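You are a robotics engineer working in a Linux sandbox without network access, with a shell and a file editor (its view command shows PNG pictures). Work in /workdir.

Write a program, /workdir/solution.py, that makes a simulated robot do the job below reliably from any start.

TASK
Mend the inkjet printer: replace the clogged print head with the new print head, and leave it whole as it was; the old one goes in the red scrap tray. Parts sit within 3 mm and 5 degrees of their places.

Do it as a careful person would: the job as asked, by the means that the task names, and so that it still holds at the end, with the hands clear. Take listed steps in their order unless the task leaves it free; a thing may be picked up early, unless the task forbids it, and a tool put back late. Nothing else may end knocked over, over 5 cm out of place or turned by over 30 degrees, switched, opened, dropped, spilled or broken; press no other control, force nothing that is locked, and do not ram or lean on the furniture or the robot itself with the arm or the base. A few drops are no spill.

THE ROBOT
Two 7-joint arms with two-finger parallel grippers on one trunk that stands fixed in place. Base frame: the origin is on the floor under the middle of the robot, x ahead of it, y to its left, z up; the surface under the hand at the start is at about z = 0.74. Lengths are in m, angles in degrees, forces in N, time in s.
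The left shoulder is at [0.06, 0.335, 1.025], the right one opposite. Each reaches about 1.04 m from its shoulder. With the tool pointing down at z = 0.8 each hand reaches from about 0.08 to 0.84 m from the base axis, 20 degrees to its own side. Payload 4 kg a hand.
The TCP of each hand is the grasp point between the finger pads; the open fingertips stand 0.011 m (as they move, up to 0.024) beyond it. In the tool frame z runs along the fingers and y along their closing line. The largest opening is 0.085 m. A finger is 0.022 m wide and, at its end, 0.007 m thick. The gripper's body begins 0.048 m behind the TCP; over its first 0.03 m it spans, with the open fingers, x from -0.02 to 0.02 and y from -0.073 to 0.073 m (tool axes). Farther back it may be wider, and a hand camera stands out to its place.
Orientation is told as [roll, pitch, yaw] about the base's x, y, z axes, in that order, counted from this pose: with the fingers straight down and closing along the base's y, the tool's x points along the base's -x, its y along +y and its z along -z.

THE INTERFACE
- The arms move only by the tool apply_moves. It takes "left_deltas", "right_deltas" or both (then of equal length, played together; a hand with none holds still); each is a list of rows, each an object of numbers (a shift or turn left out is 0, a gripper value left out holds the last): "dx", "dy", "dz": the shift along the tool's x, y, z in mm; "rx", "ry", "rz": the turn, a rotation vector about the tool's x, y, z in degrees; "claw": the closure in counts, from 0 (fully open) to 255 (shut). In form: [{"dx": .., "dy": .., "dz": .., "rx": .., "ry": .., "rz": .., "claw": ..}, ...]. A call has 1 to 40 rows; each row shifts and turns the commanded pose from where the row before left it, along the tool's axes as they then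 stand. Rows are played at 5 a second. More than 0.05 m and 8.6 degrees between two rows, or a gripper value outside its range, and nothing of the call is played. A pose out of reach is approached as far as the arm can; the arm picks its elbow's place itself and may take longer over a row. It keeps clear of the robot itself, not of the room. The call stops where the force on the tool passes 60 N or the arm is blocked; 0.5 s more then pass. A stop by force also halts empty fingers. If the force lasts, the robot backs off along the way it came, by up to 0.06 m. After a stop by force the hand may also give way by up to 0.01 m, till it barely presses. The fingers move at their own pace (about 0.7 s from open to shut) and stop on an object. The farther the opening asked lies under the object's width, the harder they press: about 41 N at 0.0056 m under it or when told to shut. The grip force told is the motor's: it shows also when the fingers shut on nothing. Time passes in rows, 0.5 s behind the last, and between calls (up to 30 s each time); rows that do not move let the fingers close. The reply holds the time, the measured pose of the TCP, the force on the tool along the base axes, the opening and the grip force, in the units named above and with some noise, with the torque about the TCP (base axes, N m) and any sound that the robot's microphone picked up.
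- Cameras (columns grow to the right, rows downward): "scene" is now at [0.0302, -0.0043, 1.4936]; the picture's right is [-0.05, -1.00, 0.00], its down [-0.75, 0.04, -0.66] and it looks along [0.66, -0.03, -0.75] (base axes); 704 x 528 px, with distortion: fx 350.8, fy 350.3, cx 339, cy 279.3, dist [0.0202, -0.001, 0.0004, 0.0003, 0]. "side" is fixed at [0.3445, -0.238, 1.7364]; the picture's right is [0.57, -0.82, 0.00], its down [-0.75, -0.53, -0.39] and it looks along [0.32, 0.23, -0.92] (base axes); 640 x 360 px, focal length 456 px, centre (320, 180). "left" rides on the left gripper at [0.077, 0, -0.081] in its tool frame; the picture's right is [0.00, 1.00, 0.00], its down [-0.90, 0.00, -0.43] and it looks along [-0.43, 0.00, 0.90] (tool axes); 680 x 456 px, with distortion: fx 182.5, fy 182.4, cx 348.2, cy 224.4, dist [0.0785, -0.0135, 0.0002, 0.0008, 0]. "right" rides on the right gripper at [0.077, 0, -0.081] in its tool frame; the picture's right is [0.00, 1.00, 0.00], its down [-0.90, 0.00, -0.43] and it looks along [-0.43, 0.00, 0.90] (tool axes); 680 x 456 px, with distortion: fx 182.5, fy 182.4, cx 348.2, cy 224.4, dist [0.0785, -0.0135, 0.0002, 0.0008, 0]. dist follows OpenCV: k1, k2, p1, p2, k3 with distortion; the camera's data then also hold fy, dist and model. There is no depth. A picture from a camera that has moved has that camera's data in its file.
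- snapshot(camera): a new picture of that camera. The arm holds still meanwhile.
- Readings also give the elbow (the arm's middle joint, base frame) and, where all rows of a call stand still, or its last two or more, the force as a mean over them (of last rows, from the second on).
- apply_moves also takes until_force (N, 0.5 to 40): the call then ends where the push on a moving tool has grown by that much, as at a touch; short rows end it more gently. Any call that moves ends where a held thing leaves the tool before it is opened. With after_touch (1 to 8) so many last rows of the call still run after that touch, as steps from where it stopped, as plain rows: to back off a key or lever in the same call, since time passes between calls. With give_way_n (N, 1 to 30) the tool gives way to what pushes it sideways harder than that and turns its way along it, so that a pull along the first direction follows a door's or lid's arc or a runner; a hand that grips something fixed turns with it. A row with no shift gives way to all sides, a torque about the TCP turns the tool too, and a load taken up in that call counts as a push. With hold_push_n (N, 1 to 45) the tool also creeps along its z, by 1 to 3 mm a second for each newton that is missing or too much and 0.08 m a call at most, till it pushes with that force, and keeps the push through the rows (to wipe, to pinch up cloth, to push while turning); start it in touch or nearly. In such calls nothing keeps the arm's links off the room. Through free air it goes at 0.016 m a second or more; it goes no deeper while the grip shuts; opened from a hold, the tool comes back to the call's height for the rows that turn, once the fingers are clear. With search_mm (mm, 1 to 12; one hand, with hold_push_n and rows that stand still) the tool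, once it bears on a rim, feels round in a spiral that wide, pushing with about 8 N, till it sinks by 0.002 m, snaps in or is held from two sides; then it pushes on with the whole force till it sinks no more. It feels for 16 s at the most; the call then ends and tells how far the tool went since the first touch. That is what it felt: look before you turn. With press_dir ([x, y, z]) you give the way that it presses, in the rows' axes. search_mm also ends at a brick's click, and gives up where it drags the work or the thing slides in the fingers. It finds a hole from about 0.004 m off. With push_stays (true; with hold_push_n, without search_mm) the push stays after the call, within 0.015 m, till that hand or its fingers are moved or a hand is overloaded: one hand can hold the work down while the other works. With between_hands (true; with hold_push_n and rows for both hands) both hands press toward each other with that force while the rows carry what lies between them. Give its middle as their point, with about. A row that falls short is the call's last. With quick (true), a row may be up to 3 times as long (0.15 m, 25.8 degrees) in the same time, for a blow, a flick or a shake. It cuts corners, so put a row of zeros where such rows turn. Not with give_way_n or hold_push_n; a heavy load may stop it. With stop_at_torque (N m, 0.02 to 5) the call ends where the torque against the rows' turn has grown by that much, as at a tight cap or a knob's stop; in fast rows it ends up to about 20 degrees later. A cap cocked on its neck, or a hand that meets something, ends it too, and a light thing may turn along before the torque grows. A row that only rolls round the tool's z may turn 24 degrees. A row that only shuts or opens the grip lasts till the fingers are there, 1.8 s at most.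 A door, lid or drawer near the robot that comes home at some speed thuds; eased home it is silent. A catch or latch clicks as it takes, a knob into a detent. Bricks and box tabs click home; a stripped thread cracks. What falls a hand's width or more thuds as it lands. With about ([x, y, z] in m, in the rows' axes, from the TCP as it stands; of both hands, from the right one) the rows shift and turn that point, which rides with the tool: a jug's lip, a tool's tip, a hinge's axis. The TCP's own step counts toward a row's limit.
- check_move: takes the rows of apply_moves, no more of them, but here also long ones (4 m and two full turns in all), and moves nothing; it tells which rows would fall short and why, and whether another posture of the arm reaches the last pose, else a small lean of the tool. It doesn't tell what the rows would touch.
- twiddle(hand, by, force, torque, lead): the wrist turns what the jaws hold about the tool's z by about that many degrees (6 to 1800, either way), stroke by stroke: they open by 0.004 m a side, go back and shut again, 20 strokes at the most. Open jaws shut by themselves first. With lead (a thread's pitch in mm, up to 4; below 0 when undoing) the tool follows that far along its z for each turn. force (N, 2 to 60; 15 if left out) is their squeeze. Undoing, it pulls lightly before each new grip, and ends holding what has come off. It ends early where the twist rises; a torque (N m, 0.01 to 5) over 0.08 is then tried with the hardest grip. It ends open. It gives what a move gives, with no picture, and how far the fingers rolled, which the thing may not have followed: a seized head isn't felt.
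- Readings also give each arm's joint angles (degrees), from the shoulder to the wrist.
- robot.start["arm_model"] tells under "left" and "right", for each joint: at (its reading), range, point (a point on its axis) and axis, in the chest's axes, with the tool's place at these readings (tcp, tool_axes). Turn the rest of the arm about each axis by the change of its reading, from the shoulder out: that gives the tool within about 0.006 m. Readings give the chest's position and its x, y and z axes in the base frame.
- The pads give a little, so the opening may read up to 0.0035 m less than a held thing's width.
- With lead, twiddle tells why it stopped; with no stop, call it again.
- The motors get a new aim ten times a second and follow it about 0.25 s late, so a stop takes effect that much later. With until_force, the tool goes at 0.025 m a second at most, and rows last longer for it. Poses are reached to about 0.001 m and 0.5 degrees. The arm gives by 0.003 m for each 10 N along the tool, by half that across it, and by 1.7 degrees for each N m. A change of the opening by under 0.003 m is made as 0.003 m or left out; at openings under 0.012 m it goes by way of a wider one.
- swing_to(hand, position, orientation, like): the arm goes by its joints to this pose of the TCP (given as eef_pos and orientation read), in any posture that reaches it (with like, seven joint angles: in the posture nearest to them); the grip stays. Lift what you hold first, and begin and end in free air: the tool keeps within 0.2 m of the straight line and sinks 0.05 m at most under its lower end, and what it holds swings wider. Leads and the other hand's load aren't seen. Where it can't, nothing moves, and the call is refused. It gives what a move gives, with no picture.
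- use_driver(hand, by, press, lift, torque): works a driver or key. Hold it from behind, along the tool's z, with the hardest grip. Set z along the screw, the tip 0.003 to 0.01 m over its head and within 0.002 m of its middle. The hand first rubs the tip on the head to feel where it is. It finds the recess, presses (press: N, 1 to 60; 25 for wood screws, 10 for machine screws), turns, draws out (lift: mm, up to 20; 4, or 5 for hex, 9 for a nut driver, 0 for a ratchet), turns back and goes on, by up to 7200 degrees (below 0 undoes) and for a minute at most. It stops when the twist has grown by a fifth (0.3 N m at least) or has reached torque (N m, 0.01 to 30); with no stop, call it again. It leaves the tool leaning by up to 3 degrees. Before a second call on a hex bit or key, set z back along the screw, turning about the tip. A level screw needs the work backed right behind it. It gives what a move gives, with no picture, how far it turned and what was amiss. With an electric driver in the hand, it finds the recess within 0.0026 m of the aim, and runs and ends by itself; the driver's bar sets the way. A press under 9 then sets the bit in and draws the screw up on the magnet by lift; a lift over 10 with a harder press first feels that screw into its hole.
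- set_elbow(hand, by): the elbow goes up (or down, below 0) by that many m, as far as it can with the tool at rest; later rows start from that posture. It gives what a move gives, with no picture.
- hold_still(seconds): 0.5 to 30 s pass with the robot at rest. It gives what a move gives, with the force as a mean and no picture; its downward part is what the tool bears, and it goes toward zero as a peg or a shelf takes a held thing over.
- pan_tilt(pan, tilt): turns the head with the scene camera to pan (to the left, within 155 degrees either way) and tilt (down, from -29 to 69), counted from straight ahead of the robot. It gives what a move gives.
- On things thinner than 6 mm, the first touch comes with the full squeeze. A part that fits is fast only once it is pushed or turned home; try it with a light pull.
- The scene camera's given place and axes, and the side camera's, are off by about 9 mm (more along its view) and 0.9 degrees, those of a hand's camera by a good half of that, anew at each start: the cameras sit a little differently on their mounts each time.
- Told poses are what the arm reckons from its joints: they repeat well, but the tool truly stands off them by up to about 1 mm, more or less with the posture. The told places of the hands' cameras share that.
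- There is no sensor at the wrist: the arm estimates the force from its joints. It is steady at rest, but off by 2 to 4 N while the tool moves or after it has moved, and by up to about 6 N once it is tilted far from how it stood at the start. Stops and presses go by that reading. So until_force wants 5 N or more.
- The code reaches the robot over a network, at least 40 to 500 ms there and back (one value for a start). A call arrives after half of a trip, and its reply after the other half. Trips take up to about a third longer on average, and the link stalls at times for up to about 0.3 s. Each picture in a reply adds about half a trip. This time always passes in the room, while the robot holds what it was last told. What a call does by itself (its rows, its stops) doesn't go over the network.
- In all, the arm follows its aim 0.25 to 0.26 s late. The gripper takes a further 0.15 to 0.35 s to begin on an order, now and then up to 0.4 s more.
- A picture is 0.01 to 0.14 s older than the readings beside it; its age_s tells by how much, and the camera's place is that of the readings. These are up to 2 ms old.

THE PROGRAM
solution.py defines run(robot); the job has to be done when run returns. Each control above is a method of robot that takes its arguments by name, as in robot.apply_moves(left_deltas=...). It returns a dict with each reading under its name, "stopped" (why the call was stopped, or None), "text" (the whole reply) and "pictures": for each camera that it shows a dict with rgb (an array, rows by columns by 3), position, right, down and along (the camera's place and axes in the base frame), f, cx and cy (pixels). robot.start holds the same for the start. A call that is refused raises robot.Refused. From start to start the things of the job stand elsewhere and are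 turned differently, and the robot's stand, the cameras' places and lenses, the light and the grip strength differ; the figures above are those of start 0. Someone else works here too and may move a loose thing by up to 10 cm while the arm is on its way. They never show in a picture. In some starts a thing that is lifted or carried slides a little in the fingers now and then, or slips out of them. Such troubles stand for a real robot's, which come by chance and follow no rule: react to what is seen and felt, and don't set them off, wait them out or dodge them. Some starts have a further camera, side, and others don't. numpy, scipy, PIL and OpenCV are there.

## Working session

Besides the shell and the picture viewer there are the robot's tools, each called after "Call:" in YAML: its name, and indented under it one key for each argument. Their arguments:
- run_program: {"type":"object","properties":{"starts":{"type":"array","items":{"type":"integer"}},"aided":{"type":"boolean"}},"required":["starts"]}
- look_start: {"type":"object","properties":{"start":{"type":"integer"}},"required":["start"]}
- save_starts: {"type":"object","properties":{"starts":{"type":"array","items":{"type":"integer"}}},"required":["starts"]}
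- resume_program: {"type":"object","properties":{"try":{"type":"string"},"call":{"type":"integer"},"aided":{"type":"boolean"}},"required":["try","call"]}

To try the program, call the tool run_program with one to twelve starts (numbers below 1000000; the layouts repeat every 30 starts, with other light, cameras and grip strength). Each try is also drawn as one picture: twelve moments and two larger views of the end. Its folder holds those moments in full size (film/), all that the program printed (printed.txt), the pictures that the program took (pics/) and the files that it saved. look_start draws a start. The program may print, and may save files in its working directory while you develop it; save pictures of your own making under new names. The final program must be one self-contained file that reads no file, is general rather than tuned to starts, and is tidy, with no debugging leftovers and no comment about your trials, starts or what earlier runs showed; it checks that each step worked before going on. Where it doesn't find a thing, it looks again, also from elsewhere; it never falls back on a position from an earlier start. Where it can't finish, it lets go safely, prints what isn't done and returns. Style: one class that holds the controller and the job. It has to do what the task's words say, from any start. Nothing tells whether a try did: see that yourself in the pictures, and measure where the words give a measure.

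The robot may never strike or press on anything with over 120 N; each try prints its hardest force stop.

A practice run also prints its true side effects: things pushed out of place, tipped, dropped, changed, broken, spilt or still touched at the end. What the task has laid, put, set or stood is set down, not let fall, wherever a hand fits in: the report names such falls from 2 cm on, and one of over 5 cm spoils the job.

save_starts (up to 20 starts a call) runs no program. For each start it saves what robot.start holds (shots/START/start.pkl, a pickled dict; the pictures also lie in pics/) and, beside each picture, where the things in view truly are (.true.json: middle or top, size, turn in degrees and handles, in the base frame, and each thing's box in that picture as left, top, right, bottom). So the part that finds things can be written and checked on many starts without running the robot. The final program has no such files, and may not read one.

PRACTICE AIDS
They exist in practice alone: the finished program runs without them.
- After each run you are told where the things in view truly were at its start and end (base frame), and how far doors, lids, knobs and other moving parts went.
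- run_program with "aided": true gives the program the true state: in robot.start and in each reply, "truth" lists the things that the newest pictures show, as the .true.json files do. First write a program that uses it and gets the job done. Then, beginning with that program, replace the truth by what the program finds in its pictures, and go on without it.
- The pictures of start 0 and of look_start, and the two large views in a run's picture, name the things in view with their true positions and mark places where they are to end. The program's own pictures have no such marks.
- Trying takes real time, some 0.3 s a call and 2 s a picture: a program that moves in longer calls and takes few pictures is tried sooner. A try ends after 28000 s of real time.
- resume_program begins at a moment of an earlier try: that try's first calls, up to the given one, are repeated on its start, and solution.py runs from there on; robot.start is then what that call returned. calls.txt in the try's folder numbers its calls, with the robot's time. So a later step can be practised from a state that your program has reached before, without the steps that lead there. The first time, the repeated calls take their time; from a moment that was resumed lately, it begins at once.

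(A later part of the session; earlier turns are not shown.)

```bash
cd /workdir; ls runs/031_start13 | head; grep -n -v "sighting\|twin\|fit share" runs/031_start13/log.txt | cut -c1-230 | grep -n "Trying\|PICK\|PUT\|HUNT\|found\|SLIDE\|measured\|force\|blocked" | head -n 120
```

```text
001_scene.pkl
002_right.pkl
003_right.pkl
004_right.pkl
005_scene.pkl
006_left.pkl
007_left.pkl
008_left.pkl
009_right.pkl
010_right.pkl
12:14:  measured printer: p[667.2, -139.9, 740.0] yaw -0.1 tilt 0.0 mount p[-2.3, 3.5, 8.8] r[-0.2, 0.4, 0.4]
23:29:SLIDE to p[557.3, -199.5, 740.0] yaw -0.1 tilt 0.0
27:33:      #33 apply r 20 t 100.7 [0.5734, -0.2042, 0.8303] [-0.2, 0.2, 90.0] F [1.8, 0.5, -0.6] w 0.0452 j [4, 44, -18, 86, 16, 52, -116] e 1.3288 {'until_force': 7}  
41:48:  measured printer: p[556.5, -192.2, 739.8] yaw -0.3 tilt 0.1 mount p[-2.0, 3.2, 8.8] r[-0.2, 0.3, 0.3]
45:55:PICK colour cartridge table right seating True w 53 gape 0.018 p[561.2, -203.2, 883.4] yaw 89.7 tilt 0.1 0.1 s
53:64:      #59 apply r 21 t 166.2 [0.5615, -0.2034, 0.8826] [0.1, 0.1, 89.8] F [0.5, 1.8, -0.5] w 0.0712 j [-5, 42, -34, 85, 25, 61, -124] e 1.3419 {'until_force': 7}  
63:74:      #68 apply l 9 t 186.1 [0.457, -0.119, 0.8458] [-37.9, -0.2, 35.1] F [2.5, -0.3, 2.6] w 0.0 j [34, 38, -16, 112, -25, -8, 127] e 1.356 {'until_force': 6} stopped in row 7 (left hand): the force on the tool changed by as mu
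64:75:      #69 apply l 6 t 187.3 [0.4572, -0.1195, 0.8458] [-38.1, -0.3, 35.0] F [1.1, 0.1, 3.6] w 0.0 j [34, 38, -17, 112, -24, -8, 127] e 1.355 {'until_force': 6} stopped in row 3 (left hand): the force on the tool changed by as m
74:85:PUT colour cartridge table
76:87:Trying again: the colour cartridge TESTDROP.
77:88:HUNT ('colour cartridge', array([ 0.47165922, -0.23185429,  0.8872801 ]))
109:134:  found colour cartridge: p[305.6, -248.3, 765.5] yaw 3.7 tilt 0.3 230 s
110:135:PICK black cartridge table right seating True w 53 gape 0.018 p[561.4, -176.3, 883.3] yaw 89.8 tilt 0.1 0.1 s
119:145:      #133 apply r 20 t 393.7 [0.5616, -0.1754, 0.8833] [0.0, 0.2, 89.5] F [1.8, 0.6, -0.2] w 0.0709 j [-3, 43, -35, 83, 27, 63, -128] e 1.335 {'until_force': 7}  
129:155:      #142 apply l 9 t 412.2 [0.4576, -0.1191, 0.8456] [-38.5, -0.5, 34.8] F [2.5, -2.0, 0.8] w 0.0 j [33, 39, -18, 113, -25, -9, 129] e 1.354 {'until_force': 6} stopped in row 7 (left hand): the force on the tool changed by a
130:156:      #143 apply l 6 t 413.4 [0.4576, -0.1195, 0.8456] [-38.2, -0.1, 35.3] F [1.8, -1.4, 2.3] w 0.0 j [34, 39, -17, 112, -26, -9, 128] e 1.3549 {'until_force': 6} stopped in row 3 (left hand): the force on the tool changed by 
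140:166:PUT black cartridge table
142:168:Trying again: the black cartridge TESTDROP.
143:169:HUNT ('black cartridge', array([ 0.51057067, -0.18684992,  0.90743215]))
158:192:  found black cartridge: p[533.1, -104.2, 798.3] yaw 178.8 tilt 89.6 100 s
159:193:PICK black cartridge table right seating False w 53 gape 0.02 p[533.2, -104.3, 815.9] yaw -90.7 tilt 0.6 2.8 s
166:201:      #181 apply r 20 t 525.9 [0.5329, -0.1044, 0.8157] [-0.3, -0.3, -91.9] F [0.9, 1.3, -1.3] w 0.0728 j [-8, 65, -70, 86, 62, 74, 18] e 1.2068 {'until_force': 7}  
171:206:PUT black cartridge table
177:212:      #188 apply r 11 t 543.1 [0.3765, -0.3123, 0.7693] [0.0, 1.7, 119.8] F [0.0, 0.9, -2.4] w 0.0521 j [-17, 36, -29, 131, 50, 24, -115] e 1.3659 {'until_force': 6} stopped in row 8 (right hand): the force on the tool changed
178:213:      #189 apply r 5 t 544.2 [0.3766, -0.312, 0.7693] [-0.1, 1.9, 119.8] F [0.1, 1.4, -1.4] w 0.0521 j [-16, 36, -28, 131, 50, 24, -115] e 1.3662 {'until_force': 6} stopped in row 2 (right hand): the force on the tool changed 
184:220:PICK black cartridge table left seating False w 53 gape 0.02 p[369.4, -296.8, 768.1] yaw 119.8 tilt 45.0 1.6 s
192:229:Trying again: the black cartridge is not where it was.
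193:230:HUNT ('black cartridge', array([ 0.37851836, -0.31267427,  0.75009151]))
204:243:  found black cartridge: p[377.7, -312.1, 749.6] yaw -60.1 tilt 89.9 42 s
205:244:PICK black cartridge table right seating False w 53 gape 0.02 p[377.5, -312.3, 767.2] yaw -149.9 tilt 0.3 1.6 s
212:252:      #220 apply r 20 t 627.5 [0.3766, -0.3125, 0.7668] [-0.2, -0.2, -150.2] F [0.8, 2.0, 0.2] w 0.0732 j [-20, 38, -31, 130, 49, 25, -22] e 1.3589 {'until_force': 7}  
218:258:PUT black cartridge table
224:264:      #228 apply r 11 t 642.3 [0.3767, -0.3107, 0.7674] [-0.6, 0.6, 120.2] F [-1.0, 0.2, 0.8] w 0.0532 j [-3, 33, -9, 131, 19, 16, -82] e 1.377 {'until_force': 6} stopped in row 8 (right hand): the force on the tool changed by
225:265:      #229 apply r 5 t 643.4 [0.3768, -0.3108, 0.7672] [-0.6, 0.3, 120.1] F [-0.5, 0.8, 0.1] w 0.0532 j [-4, 33, -9, 131, 19, 16, -82] e 1.3772 {'until_force': 6} stopped in row 3 (right hand): the force on the tool changed by
231:272:PICK black cartridge table right seating False w 52 gape 0.02 p[377.2, -309.9, 767.4] yaw -150.1 tilt 0.0 1.8 s
237:279:      #237 apply r 21 t 661.8 [0.3774, -0.3105, 0.7664] [-0.1, -0.1, -149.9] F [1.0, 0.3, -1.8] w 0.072 j [-18, 37, -29, 130, 47, 24, -20] e 1.3608 {'until_force': 7}  
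243:285:PUT black cartridge table
249:291:      #245 apply r 10 t 677.6 [0.3472, -0.1615, 0.7673] [0.1, -0.1, 164.8] F [-0.3, 1.9, -1.0] w 0.0521 j [18, 35, -17, 127, 28, 21, -73] e 1.3691 {'until_force': 6} stopped in row 7 (right hand): the force on the tool changed
250:292:      #246 apply r 5 t 678.7 [0.3474, -0.1615, 0.7673] [0.1, -0.1, 164.7] F [0.7, 1.9, -1.4] w 0.0521 j [18, 35, -17, 127, 28, 21, -73] e 1.369 {'until_force': 6} stopped in row 2 (right hand): the force on the tool changed by
256:299:PICK black cartridge table left seating False w 53 gape 0.02 p[352.1, -143.6, 767.6] yaw -105.3 tilt 45.0 1.7 s
264:309:Trying again: the black cartridge is not where it was.
265:310:HUNT ('black cartridge', array([ 0.34730106, -0.1611829 ,  0.74963662]))
283:334:  found black cartridge: p[322.1, -89.4, 749.7] yaw 163.2 tilt 90.4 107 s
284:335:PICK black cartridge table left seating False w 53 gape 0.02 p[327.4, -71.8, 767.6] yaw -106.8 tilt 45.4 1.5 s
293:345:      #290 apply l 20 t 807.9 [0.3261, -0.0733, 0.7676] [-0.5, -45.0, -106.4] F [4.3, -0.8, 1.8] w 0.0732 j [27, 50, -4, 119, -91, 41, -16] e 1.294 {'until_force': 7}  
299:351:PUT black cartridge table
307:359:      #300 apply l 12 t 828.7 [0.367, -0.295, 0.7835] [0.4, 45.1, 119.8] F [3.1, -1.0, 0.1] w 0.0532 j [89, 58, 39, 101, -137, 28, 112] e 1.2421 {'until_force': 6} stopped in row 10 (left hand): the force on the tool changed b
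308:360:      #301 apply l 5 t 829.9 [0.3671, -0.295, 0.7835] [0.3, 45.1, 119.8] F [2.5, 0.6, 1.8] w 0.0532 j [90, 58, 39, 101, -137, 28, 112] e 1.2411 {'until_force': 6} stopped in row 3 (left hand): the force on the tool changed by 
314:367:PICK old head tray right seating True w 8 gape 0.018 p[528.6, -191.8, 866.4] yaw 89.8 tilt 0.1 0.3 s
325:379:      #315 apply r 21 t 857.6 [0.5284, -0.193, 0.8655] [0.0, -0.1, 89.8] F [1.8, 0.2, -1.2] w 0.0253 j [-8, 42, -40, 92, 30, 57, -132] e 1.3423 {'until_force': 7}  
338:392:Trying again: the left arm did not get where it was going.
339:393:PUT old head tray
341:395:Trying again: the right arm cannot reach there.
342:396:PUT old head tray
344:398:Trying again: the right arm cannot reach there.
345:399:PUT old head tray
347:401:Trying again: the right arm cannot reach there.
348:402:PUT old head tray
350:404:Trying again: the right arm cannot reach there.
351:405:PUT old head tray
353:407:Trying again: the right arm cannot reach there.
354:408:PUT old head tray
356:410:Trying again: the old head TESTDROP.
357:411:HUNT ('old head', array([ 0.51654916, -0.17347042,  0.88605194]))
369:425:  found old head: p[530.4, -186.8, 863.7] yaw 16.9 tilt 17.0 53 s
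370:426:PICK old head tray right seating False w 8 gape 0.02 p[507.2, -199.0, 896.5] yaw 107.4 tilt 4.1 2.3 s
377:434:      #354 apply r 21 t 962.6 [0.5074, -0.1997, 0.8959] [4.3, -2.4, 107.5] F [1.0, 1.0, -0.5] w 0.0279 j [-13, 42, -47, 90, 29, 66, -113] e 1.3419 {'until_force': 7}  
384:441:PUT old head tray
393:451:      #364 apply r 13 t 987.1 [0.6247, 0.1276, 0.8007] [-0.1, 15.4, -164.3] F [0.3, 1.6, -2.7] w 0.0084 j [25, 69, -50, 53, 61, 65, -53] e 1.179 {'until_force': 6} stopped in row 10 (right hand): the force on the tool changed 
394:452:      #365 apply r 6 t 988.5 [0.6246, 0.1277, 0.8006] [-0.1, 15.2, -164.4] F [0.7, 2.2, -3.0] w 0.0084 j [25, 69, -50, 53, 60, 65, -53] e 1.1778 {'until_force': 6} stopped in row 4 (right hand): the force on the tool changed b
400:459:PICK new head printer left seating False w 9 gape 0.02 p[794.0, 126.9, 783.9] yaw -164.1 tilt 14.9 2.4 s
404:463:Trying again: the left arm cannot reach there.
405:464:PICK new head printer left seating False w 8 gape 0.02 p[787.9, 124.4, 800.8] yaw -164.1 tilt 29.9 2.1 s
415:475:      #381 apply l 20 t 1023.3 [0.7821, 0.1232, 0.8087] [-0.2, 29.8, -163.8] F [1.4, 0.2, 2.5] w 0.0289 j [175, -83, 95, 65, 111, 82, -78] e 1.081 {'until_force': 7}  
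418:478:Trying again: the fingers missed the new head.
419:479:HUNT ('new head', array([0.7904849 , 0.15289536, 0.7639998 ]))
430:492:  found new head: p[789.7, 152.5, 763.6] yaw 106.2 tilt 0.2 48 s
431:493:PICK new head printer left seating False w 52 gape 0.02 p[794.9, 134.3, 774.8] yaw 106.2 tilt 30.1 3.3 s
443:506:      #407 apply l 20 t 1094.7 [0.7953, 0.1327, 0.7752] [-0.3, 30.1, 105.9] F [2.3, 0.8, 1.9] w 0.0732 j [168, -79, 124, 41, 30, 60, 62] e 1.1078 {'until_force': 7}  
448:511:PUT new head printer
450:513:Trying again: the left arm cannot reach there.
451:514:PUT new head printer
453:516:Trying again: the left arm cannot reach there.
454:517:PUT new head printer
456:519:Trying again: the left arm cannot reach there.
457:520:PUT new head printer
459:522:Trying again: the left arm cannot reach there.
460:523:PUT new head printer
462:525:Trying again: the left arm cannot reach there.
463:526:PUT new head printer
465:528:Trying again: the left arm cannot reach there.
466:529:PUT new head printer
468:531:Trying again: the left arm cannot reach there.
469:532:PUT new head printer
471:534:Trying again: the left arm cannot reach there.
472:535:PUT new head printer
474:537:Trying again: the left arm cannot reach there.
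475:538:PUT new head printer
477:540:Trying again: the left arm cannot reach there.
478:541:PUT new head printer
480:543:Trying again: the left arm cannot reach there.
481:544:PUT new head printer
483:546:Trying again: the left arm cannot reach there.
484:547:PUT new head printer
494:557:      #430 apply l 10 t 1149.2 [0.386, -0.0384, 0.7866] [-0.3, 29.2, 121.3] F [1.7, -1.1, 1.6] w 0.0532 j [175, -82, 93, 128, -67, -71, 109] e 1.0911 {'until_force': 6} stopped in row 3 (left hand): the force on the tool chang
495:558:      #431 apply l 10 t 1150.5 [0.3871, -0.0386, 0.7838] [-0.4, 29.2, 121.5] F [2.3, 0.9, -0.3] w 0.0532 j [175, -82, 94, 128, -66, -71, 109] e 1.089 {'until_force': 6} stopped in row 3 (left hand): the force on the tool chang
496:559:      #432 apply l 9 t 1151.6 [0.3871, -0.0385, 0.7836] [-0.6, 29.6, 121.2] F [-0.1, 3.3, 1.8] w 0.0532 j [175, -82, 94, 128, -66, -71, 109] e 1.0889 {'until_force': 6} stopped in row 3 (left hand): the force on the tool chang
502:566:PICK new head printer right seating True w 8 gape 0.02 p[392.1, -47.5, 796.1] yaw -149.3 tilt 0.0 3.9 s
512:577:      #445 apply r 20 t 1178.7 [0.3923, -0.047, 0.8222] [0.0, -0.1, -149.6] F [1.0, -1.1, -1.9] w 0.0272 j [5, 49, -57, 105, 50, 56, -54] e 1.305 {'until_force': 7} stopped in row 13 (right hand): the force on the tool changed
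513:578:      #446 apply r 9 t 1179.8 [0.3928, -0.0469, 0.822] [0.1, 0.1, -149.8] F [0.9, 0.6, -0.4] w 0.0272 j [6, 49, -57, 105, 50, 56, -55] e 1.3059 {'until_force': 7} stopped in row 2 (right hand): the force on the tool changed by
516:581:Trying again: the fingers missed the new head.
517:582:HUNT ('new head', array([ 0.37810929, -0.02265219,  0.76404047]))
525:592:  found new head: p[378.1, -22.2, 764.2] yaw 120.6 tilt 0.3 41 s
526:593:PICK new head printer right seating True w 8 gape 0.02 p[392.3, -46.0, 796.1] yaw -149.4 tilt 0.3 2.2 s
532:600:      #463 apply r 20 t 1236.3 [0.393, -0.047, 0.8233] [0.3, 0.0, -149.2] F [1.3, -1.2, 0.4] w 0.0283 j [5, 49, -58, 105, 51, 56, -55] e 1.3031 {'until_force': 7} stopped in row 13 (right hand): the force on the tool changed b
533:601:      #464 apply r 10 t 1237.5 [0.3931, -0.0464, 0.8237] [0.5, 0.1, -149.5] F [0.8, -1.9, 2.1] w 0.0283 j [6, 49, -58, 105, 51, 56, -55] e 1.3049 {'until_force': 7} stopped in row 3 (right hand): the force on the tool changed 
536:604:Trying again: the fingers missed the new head.
537:605:HUNT ('new head', array([ 0.37837483, -0.02236204,  0.76400692]))
545:615:  found new head: p[378.0, -22.3, 764.4] yaw 120.6 tilt 0.4 40 s
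546:616:PICK new head printer left seating True w 8 gape 0.02 p[392.0, -46.4, 796.2] yaw -149.4 tilt 0.4 2.2 s
```

```bash
cd /workdir; cat src/a_geom.py | head -n 120; cat src/b_models.py
```

```text
"""Changes the print head of an inkjet printer.

The things are modelled as painted boxes and found by their colours and edges. The printer is drawn within the right
arm's strong reach, and the left hand holds it down while the right one pulls off the cartridges and the old head.
The old head goes in the tray, the new head and the cartridges are pressed in till they snap, and the printer is slid
back. A part that is dropped or has been moved is looked for and taken up again.
"""
import contextlib
import functools
import itertools
from types import SimpleNamespace

import cv2
import numpy as np
from scipy.spatial import ConvexHull
from scipy.spatial.transform import Rotation

MM = 1e-3
UP, LEVEL = np.array([0.0, 0.0, 1.0]), np.array([1.0, 1.0, 0.0])
TABLE_Z = 0.74
AIR = -1
TABLE, DARK, GREY, WHITE, BLUE, CYAN, MAGENTA, YELLOW, RED, STAIN, ORANGE, SLATE, NOTE = range(13)
PAINTS = np.array([  # red, green, blue, spread of the log brightness, spread of the hue
    (0.71, 0.95, 1.19, 0.35, 0.04), (0.26, 0.28, 0.30, 0.45, 0.07), (0.60, 0.67, 0.72, 0.28, 0.06),
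    (1.15, 1.22, 1.22, 0.38, 0.05), (0.31, 0.56, 0.92, 0.35, 0.12), (0.41, 0.94, 1.21, 0.30, 0.12),
    (0.99, 0.50, 0.77, 0.35, 0.18), (1.19, 1.11, 0.41, 0.35, 0.15), (0.82, 0.30, 0.29, 0.40, 0.20),
    (0.50, 0.31, 0.45, 0.35, 0.13), (0.80, 0.57, 0.25, 0.40, 0.17), (0.51, 0.55, 0.59, 0.25, 0.05),
    (1.31, 1.36, 1.04, 0.25, 0.09)], np.float32)
COLOURS = PAINTS[:, :3]


# ---------------------------------------------------------------- poses (4 x 4 matrices)

def rigid(shift=(0, 0, 0), turn=(0, 0, 0)):
    """Pose or poses from a shift in metres and a rotation vector in degrees."""
    shift, turn = np.broadcast_arrays(np.asarray(shift, float), np.asarray(turn, float))
    pose = np.tile(np.eye(4), shift.shape[:-1] + (1, 1))
    matrices = Rotation.from_rotvec(np.radians(turn).reshape(-1, 3)).as_matrix()
    pose[..., :3, :3] = matrices.reshape(shift.shape[:-1] + (3, 3))
    pose[..., :3, 3] = shift
    return pose


def inverse(pose):
    return np.linalg.inv(pose)


def place(pose, points):
    """Points of a pose's frame in the frame that the pose is given in."""
    return points @ np.swapaxes(pose[..., :3, :3], -1, -2) + pose[..., None, :3, 3]


def shifted(pose, shift):
    return rigid(shift) @ pose


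def nudged(pose, shift, turn):
    """A pose shifted, and turned about its own origin, along the base's axes."""
    return rigid(pose[..., :3, 3] + shift, turn) @ shifted(pose, -pose[..., :3, 3])


def turn_of(pose):
    return Rotation.from_matrix(pose[..., :3, :3]).as_rotvec(degrees=True)


def yaw_of(pose):
    return np.degrees(np.arctan2(pose[..., 1, 0] - pose[..., 0, 1], pose[..., 0, 0] + pose[..., 1, 1]))


def tilt_of(pose):
    return np.degrees(np.arccos(np.clip(pose[..., 2, 2], -1, 1)))


def yawed(angles):
    return rigid(turn=np.multiply.outer(angles, UP))


def gap(first, second):
    """Distance and angle between two poses."""
    step = inverse(first) @ second
    return np.linalg.norm(step[:3, 3]), np.linalg.norm(turn_of(step))


def close(first, second, distance, angle):
    return np.less(gap(first, second), (distance, angle)).all()


def alike(poses, pose):
    """Which poses lie near a pose and are turned about the same way."""
    near = np.linalg.norm(poses[..., :2, 3] - pose[:2, 3], axis=-1) < 0.06
    return near & (np.einsum("...ij,ij", poses[..., :3, :3], pose[:3, :3]) > 2.96)


def unit(vectors):
    return vectors / np.maximum(np.linalg.norm(vectors, axis=-1, keepdims=True), 1e-9)


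def grid(*axes):
    """All combinations of the values on the axes, one to a row."""
    return np.stack(np.meshgrid(*axes, indexing="ij"), -1).reshape(-1, len(axes))


def spread(low, high, pitch):
    """Middles of equal cells, each about one pitch long."""
    count = max(1, round((high - low) / pitch))
    return low + (np.arange(count) + 0.5) * (high - low) / count


# ---------------------------------------------------------------- shapes (painted boxes)

def blocks(rows, marks=(), dots=()):
    """A shape from rows (x0, x1, y0, y1, z0, z1, paint) and dots (x, y, z, radius, paint), in mm.

    Marks are flat rows that lie on a face; dots lie on a face that looks up."""
    def corners(table):
        return np.sort(np.reshape([row[:6] for row in table], (-1, 3, 2)), -1).swapaxes(1, 2) * MM
    return SimpleNamespace(
        boxes=corners(rows), paints=[row[6] for row in rows],
        marks=corners(marks), mark_paints=[row[6] for row in marks],
        dots=[(np.array(dot[:3]) * MM, dot[3] * MM, dot[4]) for dot in dots])


# ---------------------------------------------------------------- the things
# Each part's frame lies in the middle of its bounds, turned as it sits in the printer:
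# x to the back, y to the left. The printer's frame lies on the table under the head's seat.

def head_model(stains=(), smears=()):
    return model(
        [(-31.7, 31.5, -26.2, 26.2, -24.5, -11, DARK), (-31.7, -22.6, -26.2, 26.2, -11, 5, DARK),
         (-31.7, -24.1, -14.6, 14.6, 5, 24.5, BLUE)],
        marks=[(-31.7, -31.7, -11, 11, -22, -10, ORANGE), *smears],
        dots=[*stains, (-10, -11, -11, 5, CYAN), (5, -11, -11, 5, MAGENTA), (20, -11, -11, 5, YELLOW),
              (5, 16, -11, 2.8, GREY)])


def cartridge_model(half, body, stripes):
    marks = [(-19, 25, 1 - half, half - 1, 26, 26, WHITE)]
    for low, high, paint in stripes:
        marks += [(-26.3, 4.1, low, high, 26, 26, paint), (-26.3, -26.3, low, high, 1, 26, paint)]
    return model([(-26.3, 26.3, -half, half, -25.5, 26, body)], marks)


SHAPES = {
    "printer": model(
        [(-100, 148, -189, 189, 0, 48, WHITE), (-100, -81, -160, 160, 48, 82, WHITE),
         (-97, 58, 160, 186, 48, 108, WHITE), (-97, 58, -186, -160, 48, 108, WHITE),
         (58, 145, -186, 186, 48, 120, WHITE), (52, 58, -160, 160, 48, 107, DARK),
         (71.5, 137, -111, 91, 120, 123, SLATE),
         (-81, 52, -160, 160, 48, 49, DARK), (-44, 44, -32, 32, 49, 70, DARK),
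         (-44, 44, 27, 32, 70, 100, DARK), (-44, 44, -32, -27, 70, 100, DARK),
         (-44, -33, -27, 27, 70, 100, DARK), (33, 44, -27, 27, 70, 100, DARK)],
        marks=[(76, 111, 99, 168, 120, 120, NOTE), (-100, -100, -112, 112, 8, 26, DARK)],
        dots=[(x, 172.5, 108, 5.7, SLATE) for x in (-59.7, -37.1, -14.5)], pitch=4, rounded=10),
    "tray": model(
        [(-64, 64, -64, 64, 0, 4, RED), (-64, 64, 61, 64, 4, 29, RED), (-64, 64, -64, -61, 4, 29, RED),
         (61, 64, -61, 61, 4, 29, RED), (-64, -61, -61, 61, 4, 29, RED)], pitch=4, rounded=2),
    "colour cartridge": cartridge_model(15.1, GREY, [(-12.6, -4.2, YELLOW), (-4.2, 4.2, MAGENTA), (4.2, 12.6, CYAN)]),
    "black cartridge": cartridge_model(10.1, DARK, [(-7.2, 7.2, DARK)]),
    "new head": head_model(),
    "old head": head_model([(-8, 0, -11, 10.5, STAIN), (14, -7, -11, 12, STAIN), (12, 13, -11, 8, STAIN)],
                           [(-31.7, -24.1, -8, 13, 24.5, 24.5, STAIN), (-31.7, -31.7, -8, 13, 10, 24.5, STAIN)]),
}
SEATS = {"colour cartridge": rigid((0.005, -0.011, 0.11)), "black cartridge": rigid((0.005, 0.016, 0.11)),
         "new head": rigid((0, 0, 0.095)), "old head": rigid((0, 0, 0.095))}
RIM_Z = TABLE_Z + 0.1  # of the carriage that takes the head


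def tip_length(width):
    """How far the fingertips stand beyond the grasp point."""
    return np.interp(width, (0, 0.03, 0.053, 0.07, 0.085), (0.024, 0.023, 0.0205, 0.0165, 0.011))


def gripper_shape(width):
    """Fingers, knuckles, body, wrist and camera in the tool's frame."""
    pad, tip = width / 2 / MM, tip_length(width) / MM
    rows = [(-38, 38, -42, 42, -125, -78), (-47, 47, -47, 47, -350, -125), (-60, -38, -20, 20, -125, -75),
            (55, 102, -20, 20, -125, -70), (40, 85, -48, 48, -175, -125)]
    for side in (-1, 1):
        rows += [(-11, 11, side * pad, side * (pad + 7), tip - 8, tip),
                 (-11, 11, side * pad, side * (pad + 14), tip - 38, tip - 8),
                 (-19, 19, side * max(pad - 3, 0), side * (pad + 26), -48, tip - 38),
                 (-14, 14, side * (pad + 26), side * (48 + pad / 2), -48, tip - 56),
                 (-20, 20, 0, side * (63 + pad / 4), -95, -48)]
    return blocks([row + (DARK,) for row in rows])
```

```bash
cd /workdir; sed -n 360,412p runs/031_start13/log.txt | cut -c1-260; echo ......; grep -v "sighting\|twin\|fit share" runs/031_start13/log.txt | sed -n 546,720p | cut -c1-260 | grep -n "Trying\|PICK\|PUT\|HUNT\|found\|SLIDE\|measured\|stopped\|blocked"
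```

```text
      #301 apply l 5 t 829.9 [0.3671, -0.295, 0.7835] [0.3, 45.1, 119.8] F [2.5, 0.6, 1.8] w 0.0532 j [90, 58, 39, 101, -137, 28, 112] e 1.2411 {'until_force': 6} stopped in row 3 (left hand): the force on the tool changed by as much as was asked; the c 
      #302 apply l 1 t 831.1 [0.3671, -0.295, 0.7835] [0.3, 45.1, 119.8] F [2.8, 0.2, 1.0] w 0.0688 j [90, 58, 39, 101, -137, 28, 112] e 1.2411   
      #303 apply l 7 t 833.1 [0.3463, -0.2583, 0.8256] [0.3, 45.1, 119.8] F [3.4, -1.7, 2.4] w 0.0688 j [93, 51, 42, 110, -136, 29, 114] e 1.2861   
    look 062_left
  confirm black cartridge
    sighting e 0.91 c 0.41 o 0.38 m 2.09 SURE p[376.8, -311.8, 765.8] yaw 29.4 tilt 0.2
  confirmed black cartridge: p[376.8, -311.8, 765.8] yaw 29.4 tilt 0.2
PICK old head tray right seating True w 8 gape 0.018 p[528.6, -191.8, 866.4] yaw 89.8 tilt 0.1 0.3 s
      #306 apply l 11 t 838.0 [0.3388, -0.0275, 0.8911] [16.5, 27.6, 151.7] F [2.8, -0.3, -1.3] w 0.0688 j [65, 19, 23, 132, -92, 15, 74] e 1.422   
      #307 apply l 14 t 841.5 [0.3259, 0.3177, 0.9775] [10.8, 3.7, -169.1] F [3.0, -1.4, 1.2] w 0.0688 j [56, -11, 58, 127, -1, 54, -8] e 1.4391   
      #308 apply l 10 t 844.1 [0.3189, 0.5203, 1.0191] [0.1, -0.1, -145.2] F [1.4, -1.1, 0.1] w 0.0688 j [34, 10, 82, 109, -10, 70, 16] e 1.4378   
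      #309 apply r 1 t 845.5 [0.3214, -0.5198, 1.0215] [-0.1, 0.1, 145.5] F [1.7, 0.9, -0.9] w 0.0253 j [-100, 19, -80, 106, 19, 72, -21] e 1.4259   
      #311 apply r 18 t 850.0 [0.5293, -0.1925, 0.9265] [-0.1, -0.2, 89.8] F [0.7, 0.1, -2.3] w 0.0253 j [-9, 37, -43, 88, 27, 66, -129] e 1.3621   
    look 063_right
  confirm old head
    fit share 0.87 mount p[0.0, 0.0, 0.0] r[0.0, 0.0, 0.0]
  confirmed old head: p[556.4, -192.4, 834.6] yaw -0.1 tilt 0.1
      #313 apply r 3 t 851.6 [0.5279, -0.1917, 0.9266] [-0.2, 0.3, 89.8] F [0.5, -0.3, -2.6] w 0.0253 j [-9, 37, -42, 88, 27, 66, -129] e 1.3629   
      #314 apply r 3 t 852.8 [0.528, -0.1929, 0.9266] [-0.2, -0.2, 89.8] F [1.2, 0.5, -2.7] w 0.0253 j [-9, 37, -43, 88, 27, 65, -129] e 1.363   
      #315 apply r 21 t 857.6 [0.5284, -0.193, 0.8655] [0.0, -0.1, 89.8] F [1.8, 0.2, -1.2] w 0.0253 j [-8, 42, -40, 92, 30, 57, -132] e 1.3423 {'until_force': 7}  
      #316 apply r 3 t 858.8 [0.5283, -0.1916, 0.8668] [0.0, 0.4, 89.8] F [2.3, 0.5, -1.1] w 0.0253 j [-7, 42, -40, 92, 30, 58, -132] e 1.3422   
      #317 apply r 3 t 860.0 [0.5285, -0.193, 0.8655] [0.0, -0.1, 89.8] F [1.7, 0.6, -0.6] w 0.0253 j [-8, 42, -40, 92, 30, 57, -132] e 1.3419   
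      #318 apply r 3 t 861.2 [0.5285, -0.1919, 0.8666] [0.0, -0.1, 89.8] F [1.1, 0.1, -1.2] w 0.0253 j [-8, 42, -40, 92, 30, 57, -132] e 1.342   
      #319 apply r 1 t 862.6 [0.528, -0.192, 0.8665] [0.0, -0.1, 90.1] F [-0.9, 0.8, -1.5] w 0.0084 j [-8, 42, -40, 92, 30, 57, -132] e 1.342   
    look 064_right
  grip known old head: p[556.4, -192.4, 834.6] yaw -0.1 tilt 0.1
  grip seen  old head: p[556.3, -191.7, 833.4] yaw -0.1 tilt 1.1 | vs ref 1.4 mm 1.1 deg
      #321 apply l 1 t 865.6 [0.3196, 0.5202, 1.0193] [0.1, -0.1, -145.2] F [1.3, -2.0, -0.3] w 0.0 j [34, 10, 82, 109, -10, 70, 16] e 1.4381   
      #323 apply l 15 t 869.5 [0.3603, 0.2721, 0.9933] [3.9, 15.8, 138.3] F [2.2, -0.2, 2.0] w 0.0 j [70, -12, 64, 124, -3, 51, 39] e 1.4381   
      #324 apply l 15 t 873.3 [0.4056, 0.0017, 0.9608] [-32.7, 10.1, 51.2] F [2.0, -0.8, 2.0] w 0.0 j [170, -16, 127, 124, 18, 13, 71] e 1.4301   
      #325 apply l 6 t 875.8 [0.414, -0.059, 0.9519] [-38.1, 0.0, 35.1] F [3.3, -0.9, 2.2] w 0.0 j [175, -28, 119, 122, 79, 18, 28] e 1.399   
      #326 apply l 13 t 877.8 [0.4401, -0.094, 0.897] [-37.8, -0.3, 34.6] F [2.1, -1.5, 1.4] w 0.0 j [175, -67, 90, 118, 105, 61, 22] e 1.194   
Trying again: the left arm did not get where it was going.
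PUT old head tray
      CHECK right hand would fall short: row 23 (row 23: the arm would meet the other arm; short by 0.009 m and 7.0 degrees; no clear posture reaches the last pose from here; it does with the tool turned by [15.0, -4.0, 0.0] degrees about the base axes)
Trying again: the right arm cannot reach there.
PUT old head tray
      CHECK right hand would fall short: row 26 (row 26: the arm would meet the other arm; short by 0.007 m and 8.0 degrees; no clear posture reaches the last pose from here; it does with the tool turned by [4.0, 15.0, 0.0] degrees about the base axes)
Trying again: the right arm cannot reach there.
PUT old head tray
      CHECK right hand would fall short: row 27, 28 (row 27: the arm would meet the other arm; short by 0.007 m and 8.0 degrees; no clear posture reaches the last pose from here; it does with the tool turned by [0.0, 15.0, 0.0] degrees about the base axes)
Trying again: the right arm cannot reach there.
PUT old head tray
      CHECK right hand would fall short: row 22 (row 22: the arm would meet the other arm; short by 0.003 m and 2.0 degrees; no clear posture reaches the last pose from here; it does with the tool turned by [15.0, 0.0, 0.0] degrees about the base axes)
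Trying again: the right arm cannot reach there.
PUT old head tray
      CHECK right hand would fall short: row 21 (row 21: the arm would meet the other arm; short by 0.014 m and 5.0 degrees; no clear posture reaches the last pose from here; it does with the tool turned by [13.0, -7.0, 0.0] degrees about the base axes)
Trying again: the right arm cannot reach there.
PUT old head tray
      #333 apply r 8 t 895.6 [0.4902, -0.1845, 0.9178] [-0.3, 0.2, 113.9] F [0.6, -0.4, -1.0] w 0.0272 j [-13, 36, -50, 95, 31, 63, -112] e 1.367   pop
Trying again: the old head TESTDROP.
HUNT ('old head', array([ 0.51654916, -0.17347042,  0.88605194]))
      #335 apply l 9 t 898.5 [0.413, 0.0383, 0.9267] [-24.3, 17.9, 69.5] F [2.5, -1.6, 1.7] w 0.0 j [157, -62, 77, 126, 85, 65, -4] e 1.225   
......
1:PICK new head printer left seating True w 8 gape 0.02 p[392.0, -46.4, 796.2] yaw -149.4 tilt 0.4 2.2 s
5:Trying again: the left arm cannot reach there.
6:PICK new head printer left seating True w 8 gape 0.02 p[392.0, -46.4, 796.2] yaw 30.6 tilt 0.4 2.2 s
9:Trying again: the left arm cannot reach there.
10:PICK new head printer left seating False w 52 gape 0.02 p[378.0, -22.4, 763.5] yaw 120.6 tilt 0.4 2.3 s
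13:Trying again: the left arm cannot reach there.
14:PICK new head printer right seating False w 52 gape 0.02 p[378.0, -22.4, 763.5] yaw -59.4 tilt 0.4 2.4 s
28:PUT new head printer
29:      #496 apply r 12 t 1325.7 [0.3766, -0.0301, 0.8231] [2.5, 7.1, -100.0] F [1.3, 2.3, -2.0] w 0.0532 j [0, 52, -68, 112, 64, 53, -20] e 1.286  stopped in row 12 (right hand): the arm was blocked (hand on something outside); the comma 
30:Trying again: the right arm did not get where it was going.
31:PUT new head printer
32:      #498 apply r 15 t 1330.4 [0.3751, -0.046, 0.8219] [1.1, 4.7, -145.0] F [1.5, -0.1, -2.9] w 0.0532 j [7, 46, -57, 112, 56, 50, -59] e 1.3229  stopped in row 9 (right hand): the force on the tool passed its limit at 113 N (the readin 
33:Trying again: the right arm did not get where it was going.
34:PUT new head printer
35:      #500 apply r 12 t 1335.2 [0.3665, -0.0866, 0.8214] [6.0, 2.3, -93.5] F [0.7, -0.7, -0.9] w 0.0532 j [-3, 49, -67, 119, 66, 54, -16] e 1.306  stopped in row 10 (right hand): the force on the tool passed its limit at 63 N (the readin 
36:Trying again: the right arm did not get where it was going.
37:PUT new head printer
42:      #505 apply r 9 t 1345.4 [0.3762, -0.0923, 0.7756] [-0.2, -0.4, 164.7] F [1.8, 0.2, -2.7] w 0.0536 j [7, 46, -44, 115, 50, 40, -98] e 1.3211 {'until_force': 6} stopped in row 3 (right hand): the force on the tool changed by as much as was asked; the  
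43:      #506 apply r 9 t 1347.1 [0.3762, -0.092, 0.7651] [0.0, -0.1, 164.9] F [2.6, 0.3, -0.1] w 0.0536 j [8, 47, -42, 115, 51, 39, -99] e 1.3167 {'until_force': 6} stopped in row 6 (right hand): the force on the tool changed by as much as was asked; the  
44:      #507 apply r 6 t 1348.2 [0.376, -0.0921, 0.7649] [0.0, -0.2, 164.9] F [1.4, -0.2, -0.1] w 0.0536 j [9, 47, -42, 115, 51, 39, -99] e 1.3167 {'until_force': 6} stopped in row 3 (right hand): the force on the tool changed by as much as was asked; the  
50:PICK new head printer right seating True w 8 gape 0.02 p[349.4, -85.4, 795.2] yaw -103.9 tilt 0.0 2.2 s
63:PUT new head printer
75:  measured printer: p[547.0, -233.6, 739.6] yaw 6.5 tilt 0.1 mount p[-2.2, 2.7, 8.9] r[-0.3, 0.3, 0.4]
76:Trying again: the printer has shifted.
77:PUT new head printer
85:      #536 apply r 23 t 1415.3 [0.5185, -0.2376, 0.8677] [0.2, 0.2, -83.4] F [-1.1, 2.4, 0.2] w 0.0084 j [-28, 60, -79, 96, 60, 77, 35] e 1.241 {'until_force': 7} stopped in row 20 (right hand): the force on the tool changed by as much as was asked; the 
86:      #537 apply r 6 t 1416.6 [0.5183, -0.2379, 0.8675] [0.4, 0.3, -83.3] F [-1.2, 2.3, 0.4] w 0.0084 j [-28, 60, -79, 96, 60, 76, 35] e 1.2421 {'until_force': 7} stopped in row 3 (right hand): the force on the tool changed by as much as was asked; the  
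96:PICK black cartridge printer right seating True w 53 gape 0.02 p[376.7, -311.7, 799.3] yaw 119.4 tilt 0.2 1.7 s
110:PUT black cartridge printer
117:      #558 apply r 24 t 1461.3 [0.5497, -0.2175, 0.8847] [0.0, -0.2, 96.7] F [3.3, 1.2, -0.2] w 0.0532 j [-9, 41, -37, 88, 27, 60, -118] e 1.3462 {'until_force': 7} stopped in row 20 (right hand): the force on the tool changed by as much as was asked; the 
118:      #559 apply r 6 t 1462.6 [0.5497, -0.2176, 0.8847] [0.0, -0.2, 96.6] F [3.5, 1.1, -1.1] w 0.0532 j [-9, 41, -37, 88, 26, 60, -118] e 1.3471 {'until_force': 7} stopped in row 3 (right hand): the force on the tool changed by as much as was asked; the  
130:PICK colour cartridge printer left seating True w 53 gape 0.02 p[305.7, -248.4, 799.1] yaw 93.7 tilt 0.3 1.8 s
134:Trying again: the left arm cannot reach there.
135:PICK colour cartridge printer left seating False w 30 gape 0.02 p[305.7, -248.4, 801.5] yaw -176.3 tilt 0.3 1.7 s
138:Trying again: the left arm cannot reach there.
139:PICK colour cartridge printer left seating False w 53 gape 0.02 p[305.2, -240.0, 797.3] yaw 93.7 tilt 14.8 1.8 s
142:Trying again: the left arm cannot reach there.
143:PICK colour cartridge printer left seating False w 30 gape 0.02 p[305.7, -248.4, 801.5] yaw 3.7 tilt 0.3 1.7 s
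146:Trying again: the left arm cannot reach there.
147:PICK colour cartridge printer right seating False w 53 gape 0.02 p[305.2, -240.0, 797.3] yaw -86.3 tilt 14.8 1.8 s
160:PUT colour cartridge printer
166:      #592 apply r 10 t 1525.9 [0.3799, -0.4114, 0.7966] [0.1, -14.5, 60.0] F [2.1, 1.9, -1.6] w 0.0532 j [-48, 33, -26, 129, -2, 20, -93] e 1.38 {'until_force': 6} stopped in row 7 (right hand): the force on the tool changed by as much as was asked; the  
167:      #593 apply r 5 t 1526.9 [0.3797, -0.4115, 0.7967] [0.1, -14.3, 59.9] F [1.0, 1.8, -1.4] w 0.0532 j [-47, 33, -26, 129, -2, 20, -93] e 1.3811 {'until_force': 6} stopped in row 2 (right hand): the force on the tool changed by as much as was asked; the  
173:PICK colour cartridge printer right seating True w 53 gape 0.02 p[384.3, -404.9, 798.4] yaw -120.7 tilt 0.1 1.8 s
```

```bash
cd /workdir; cat dev/kin.py; cat dev/mkresume.py; cat dev/cont.py | cut -c1-200
```

```text
from replay import *
from scipy.optimize import least_squares
S=pickle.load(open('/workdir/shots/0/start.pkl','rb'))
def fk(hand,q):
    m=S['arm_model'][hand]; T=np.eye(4); elbow=None
    for k in range(7):
        R=np.eye(4); R[:3,:3]=Rot.from_rotvec(np.radians(q[k]-m['at'][k])*np.array(m['axis'][k])).as_matrix(); p=np.array(m['point'][k]); R[:3,3]=p-R[:3,:3]@p
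        if k==3: elbow=(T@np.append(p,1))[:3]+(0,0,1.0246)
        T=T@R
    P=np.eye(4); P[:3,:3]=np.array(m['tool_axes']).T; P[:3,3]=m['tcp']; P=T@P; P[2,3]+=1.0246
    return P,elbow
def ik(hand,P,q0,z=None):
    def f(q):
        T,e=fk(hand,q); r=[*(T-P)[:3,3]*10,*Rot.from_matrix(T[:3,:3]@P[:3,:3].T).as_rotvec()]
        return r+[0.3*(e[2]-z)]+list(1e-5*(q-q0))
    return least_squares(f,np.array(q0,float)).x
if __name__=='__main__':
    for q in ([28,122,-143,92,122,90,-164],[26,72,-62,106,133,51,-97],[24,103,-94,108,144,82,-71],[45,89,-96,52,93,96,-68]):
        q=np.array(q,float); P,e=fk('left',q); print(q,P[:3,3].round(3),e.round(3))
        for z in np.arange(e[2],1.4,0.05):
            q=ik('left',P,q,z); print('   ',round(z,2),q.round(),fk('left',q)[1].round(3))
"""mkresume.py run tag 'steps' -> dev/cont.py: goes on with the job from the state saved with a picture"""
from replay import *
d='/workdir/runs/'+sys.argv[1]; s=load(f'{d}/{sys.argv[2]}.pkl')['state']
def R(x):
    if isinstance(x,np.ndarray): return 'np.array(%r)'%x.tolist()
    if isinstance(x,dict): return '{'+','.join('%r:%s'%(k,R(v)) for k,v in x.items())+'}'
    if isinstance(x,tuple): return '('+''.join(R(v)+',' for v in x)+')'
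    if isinstance(x,types.SimpleNamespace): return 'SimpleNamespace(**%s)'%R(vars(x))
    return repr(float(x)) if isinstance(x,np.floating) else repr(x)
import zlib,base64
c=np.load(d+'/clutter.npz'); z=base64.b64encode(zlib.compress(np.uint8(np.round((c['clutter'][::2,::2]-0.74)/0.002)+0).tobytes()+np.uint8(c['bulk'][::2,::2]).tobytes(),9)).decode()
open('cont.py','w').write('''

def run(robot):
    import zlib,base64
    job=_Debug(_Spy(robot))
    for k,v in %s.items(): setattr(job,k,v)
    a=np.frombuffer(zlib.decompress(base64.b64decode(%r)),np.uint8).reshape(2,450,300).repeat(2,1).repeat(2,2)
    job.clutter,job.bulk=np.float32(0.74+0.002*a[0]),a[1]>0
    try:
        for step in %s: job.bring(*step)
        job.review(); print("The job is done")
    except Exception as e: print("Stopping:",e)
    job.tidy_up(); _bi.print(' | '.join(_LOG)[-1400:])
'''%(R({k:s[k] for k in('mounts','places','held','home','lost','latched')}),z,sys.argv[3]))


def run(robot):
    import zlib,base64
    job=_Debug(_Spy(robot))
    job.places={k:np.array(v) for k,v in {'printer': [[1.0, 0.0, 0.0, 0.567], [0.0, 1.0, 0.0, -0.209], [0.0, 0.0, 1.0, 0.74], [0.0, 0.0, 0.0, 1.0]], 'old head': [[-0.9999995603417048, 0.00091661478343
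    a=np.frombuffer(zlib.decompress(base64.b64decode('eNrt3ftPE1kYxvHhBwiBBCRpIE0EIkhgVZRFAdEKgoIKIhUBQQUFEUTuAip4v7LgBfsf7zlnLp2WFqZAdTrzfda6JRrXfvZ9h3POnJnRNEKImZzcgkCwvOpkXWOo/VrPnaHRiWcLq68/fvsRic
    job.clutter,job.bulk=np.float32(0.74+0.002*a[0]),a[1]>0
    job.measure_printer(RAW_MOUNT); job.true_left_camera()
    job.home=rigid((0.617,-0.19,0.74))
    try:
        for step in [("black cartridge","printer"),("colour cartridge","printer")]: job.bring(*step)
        job.review(); print("The job is done")
    except Exception as e: print("Stopping:",e)
    job.tidy_up(); _bi.print(' | '.join(_LOG)[-1400:])
```

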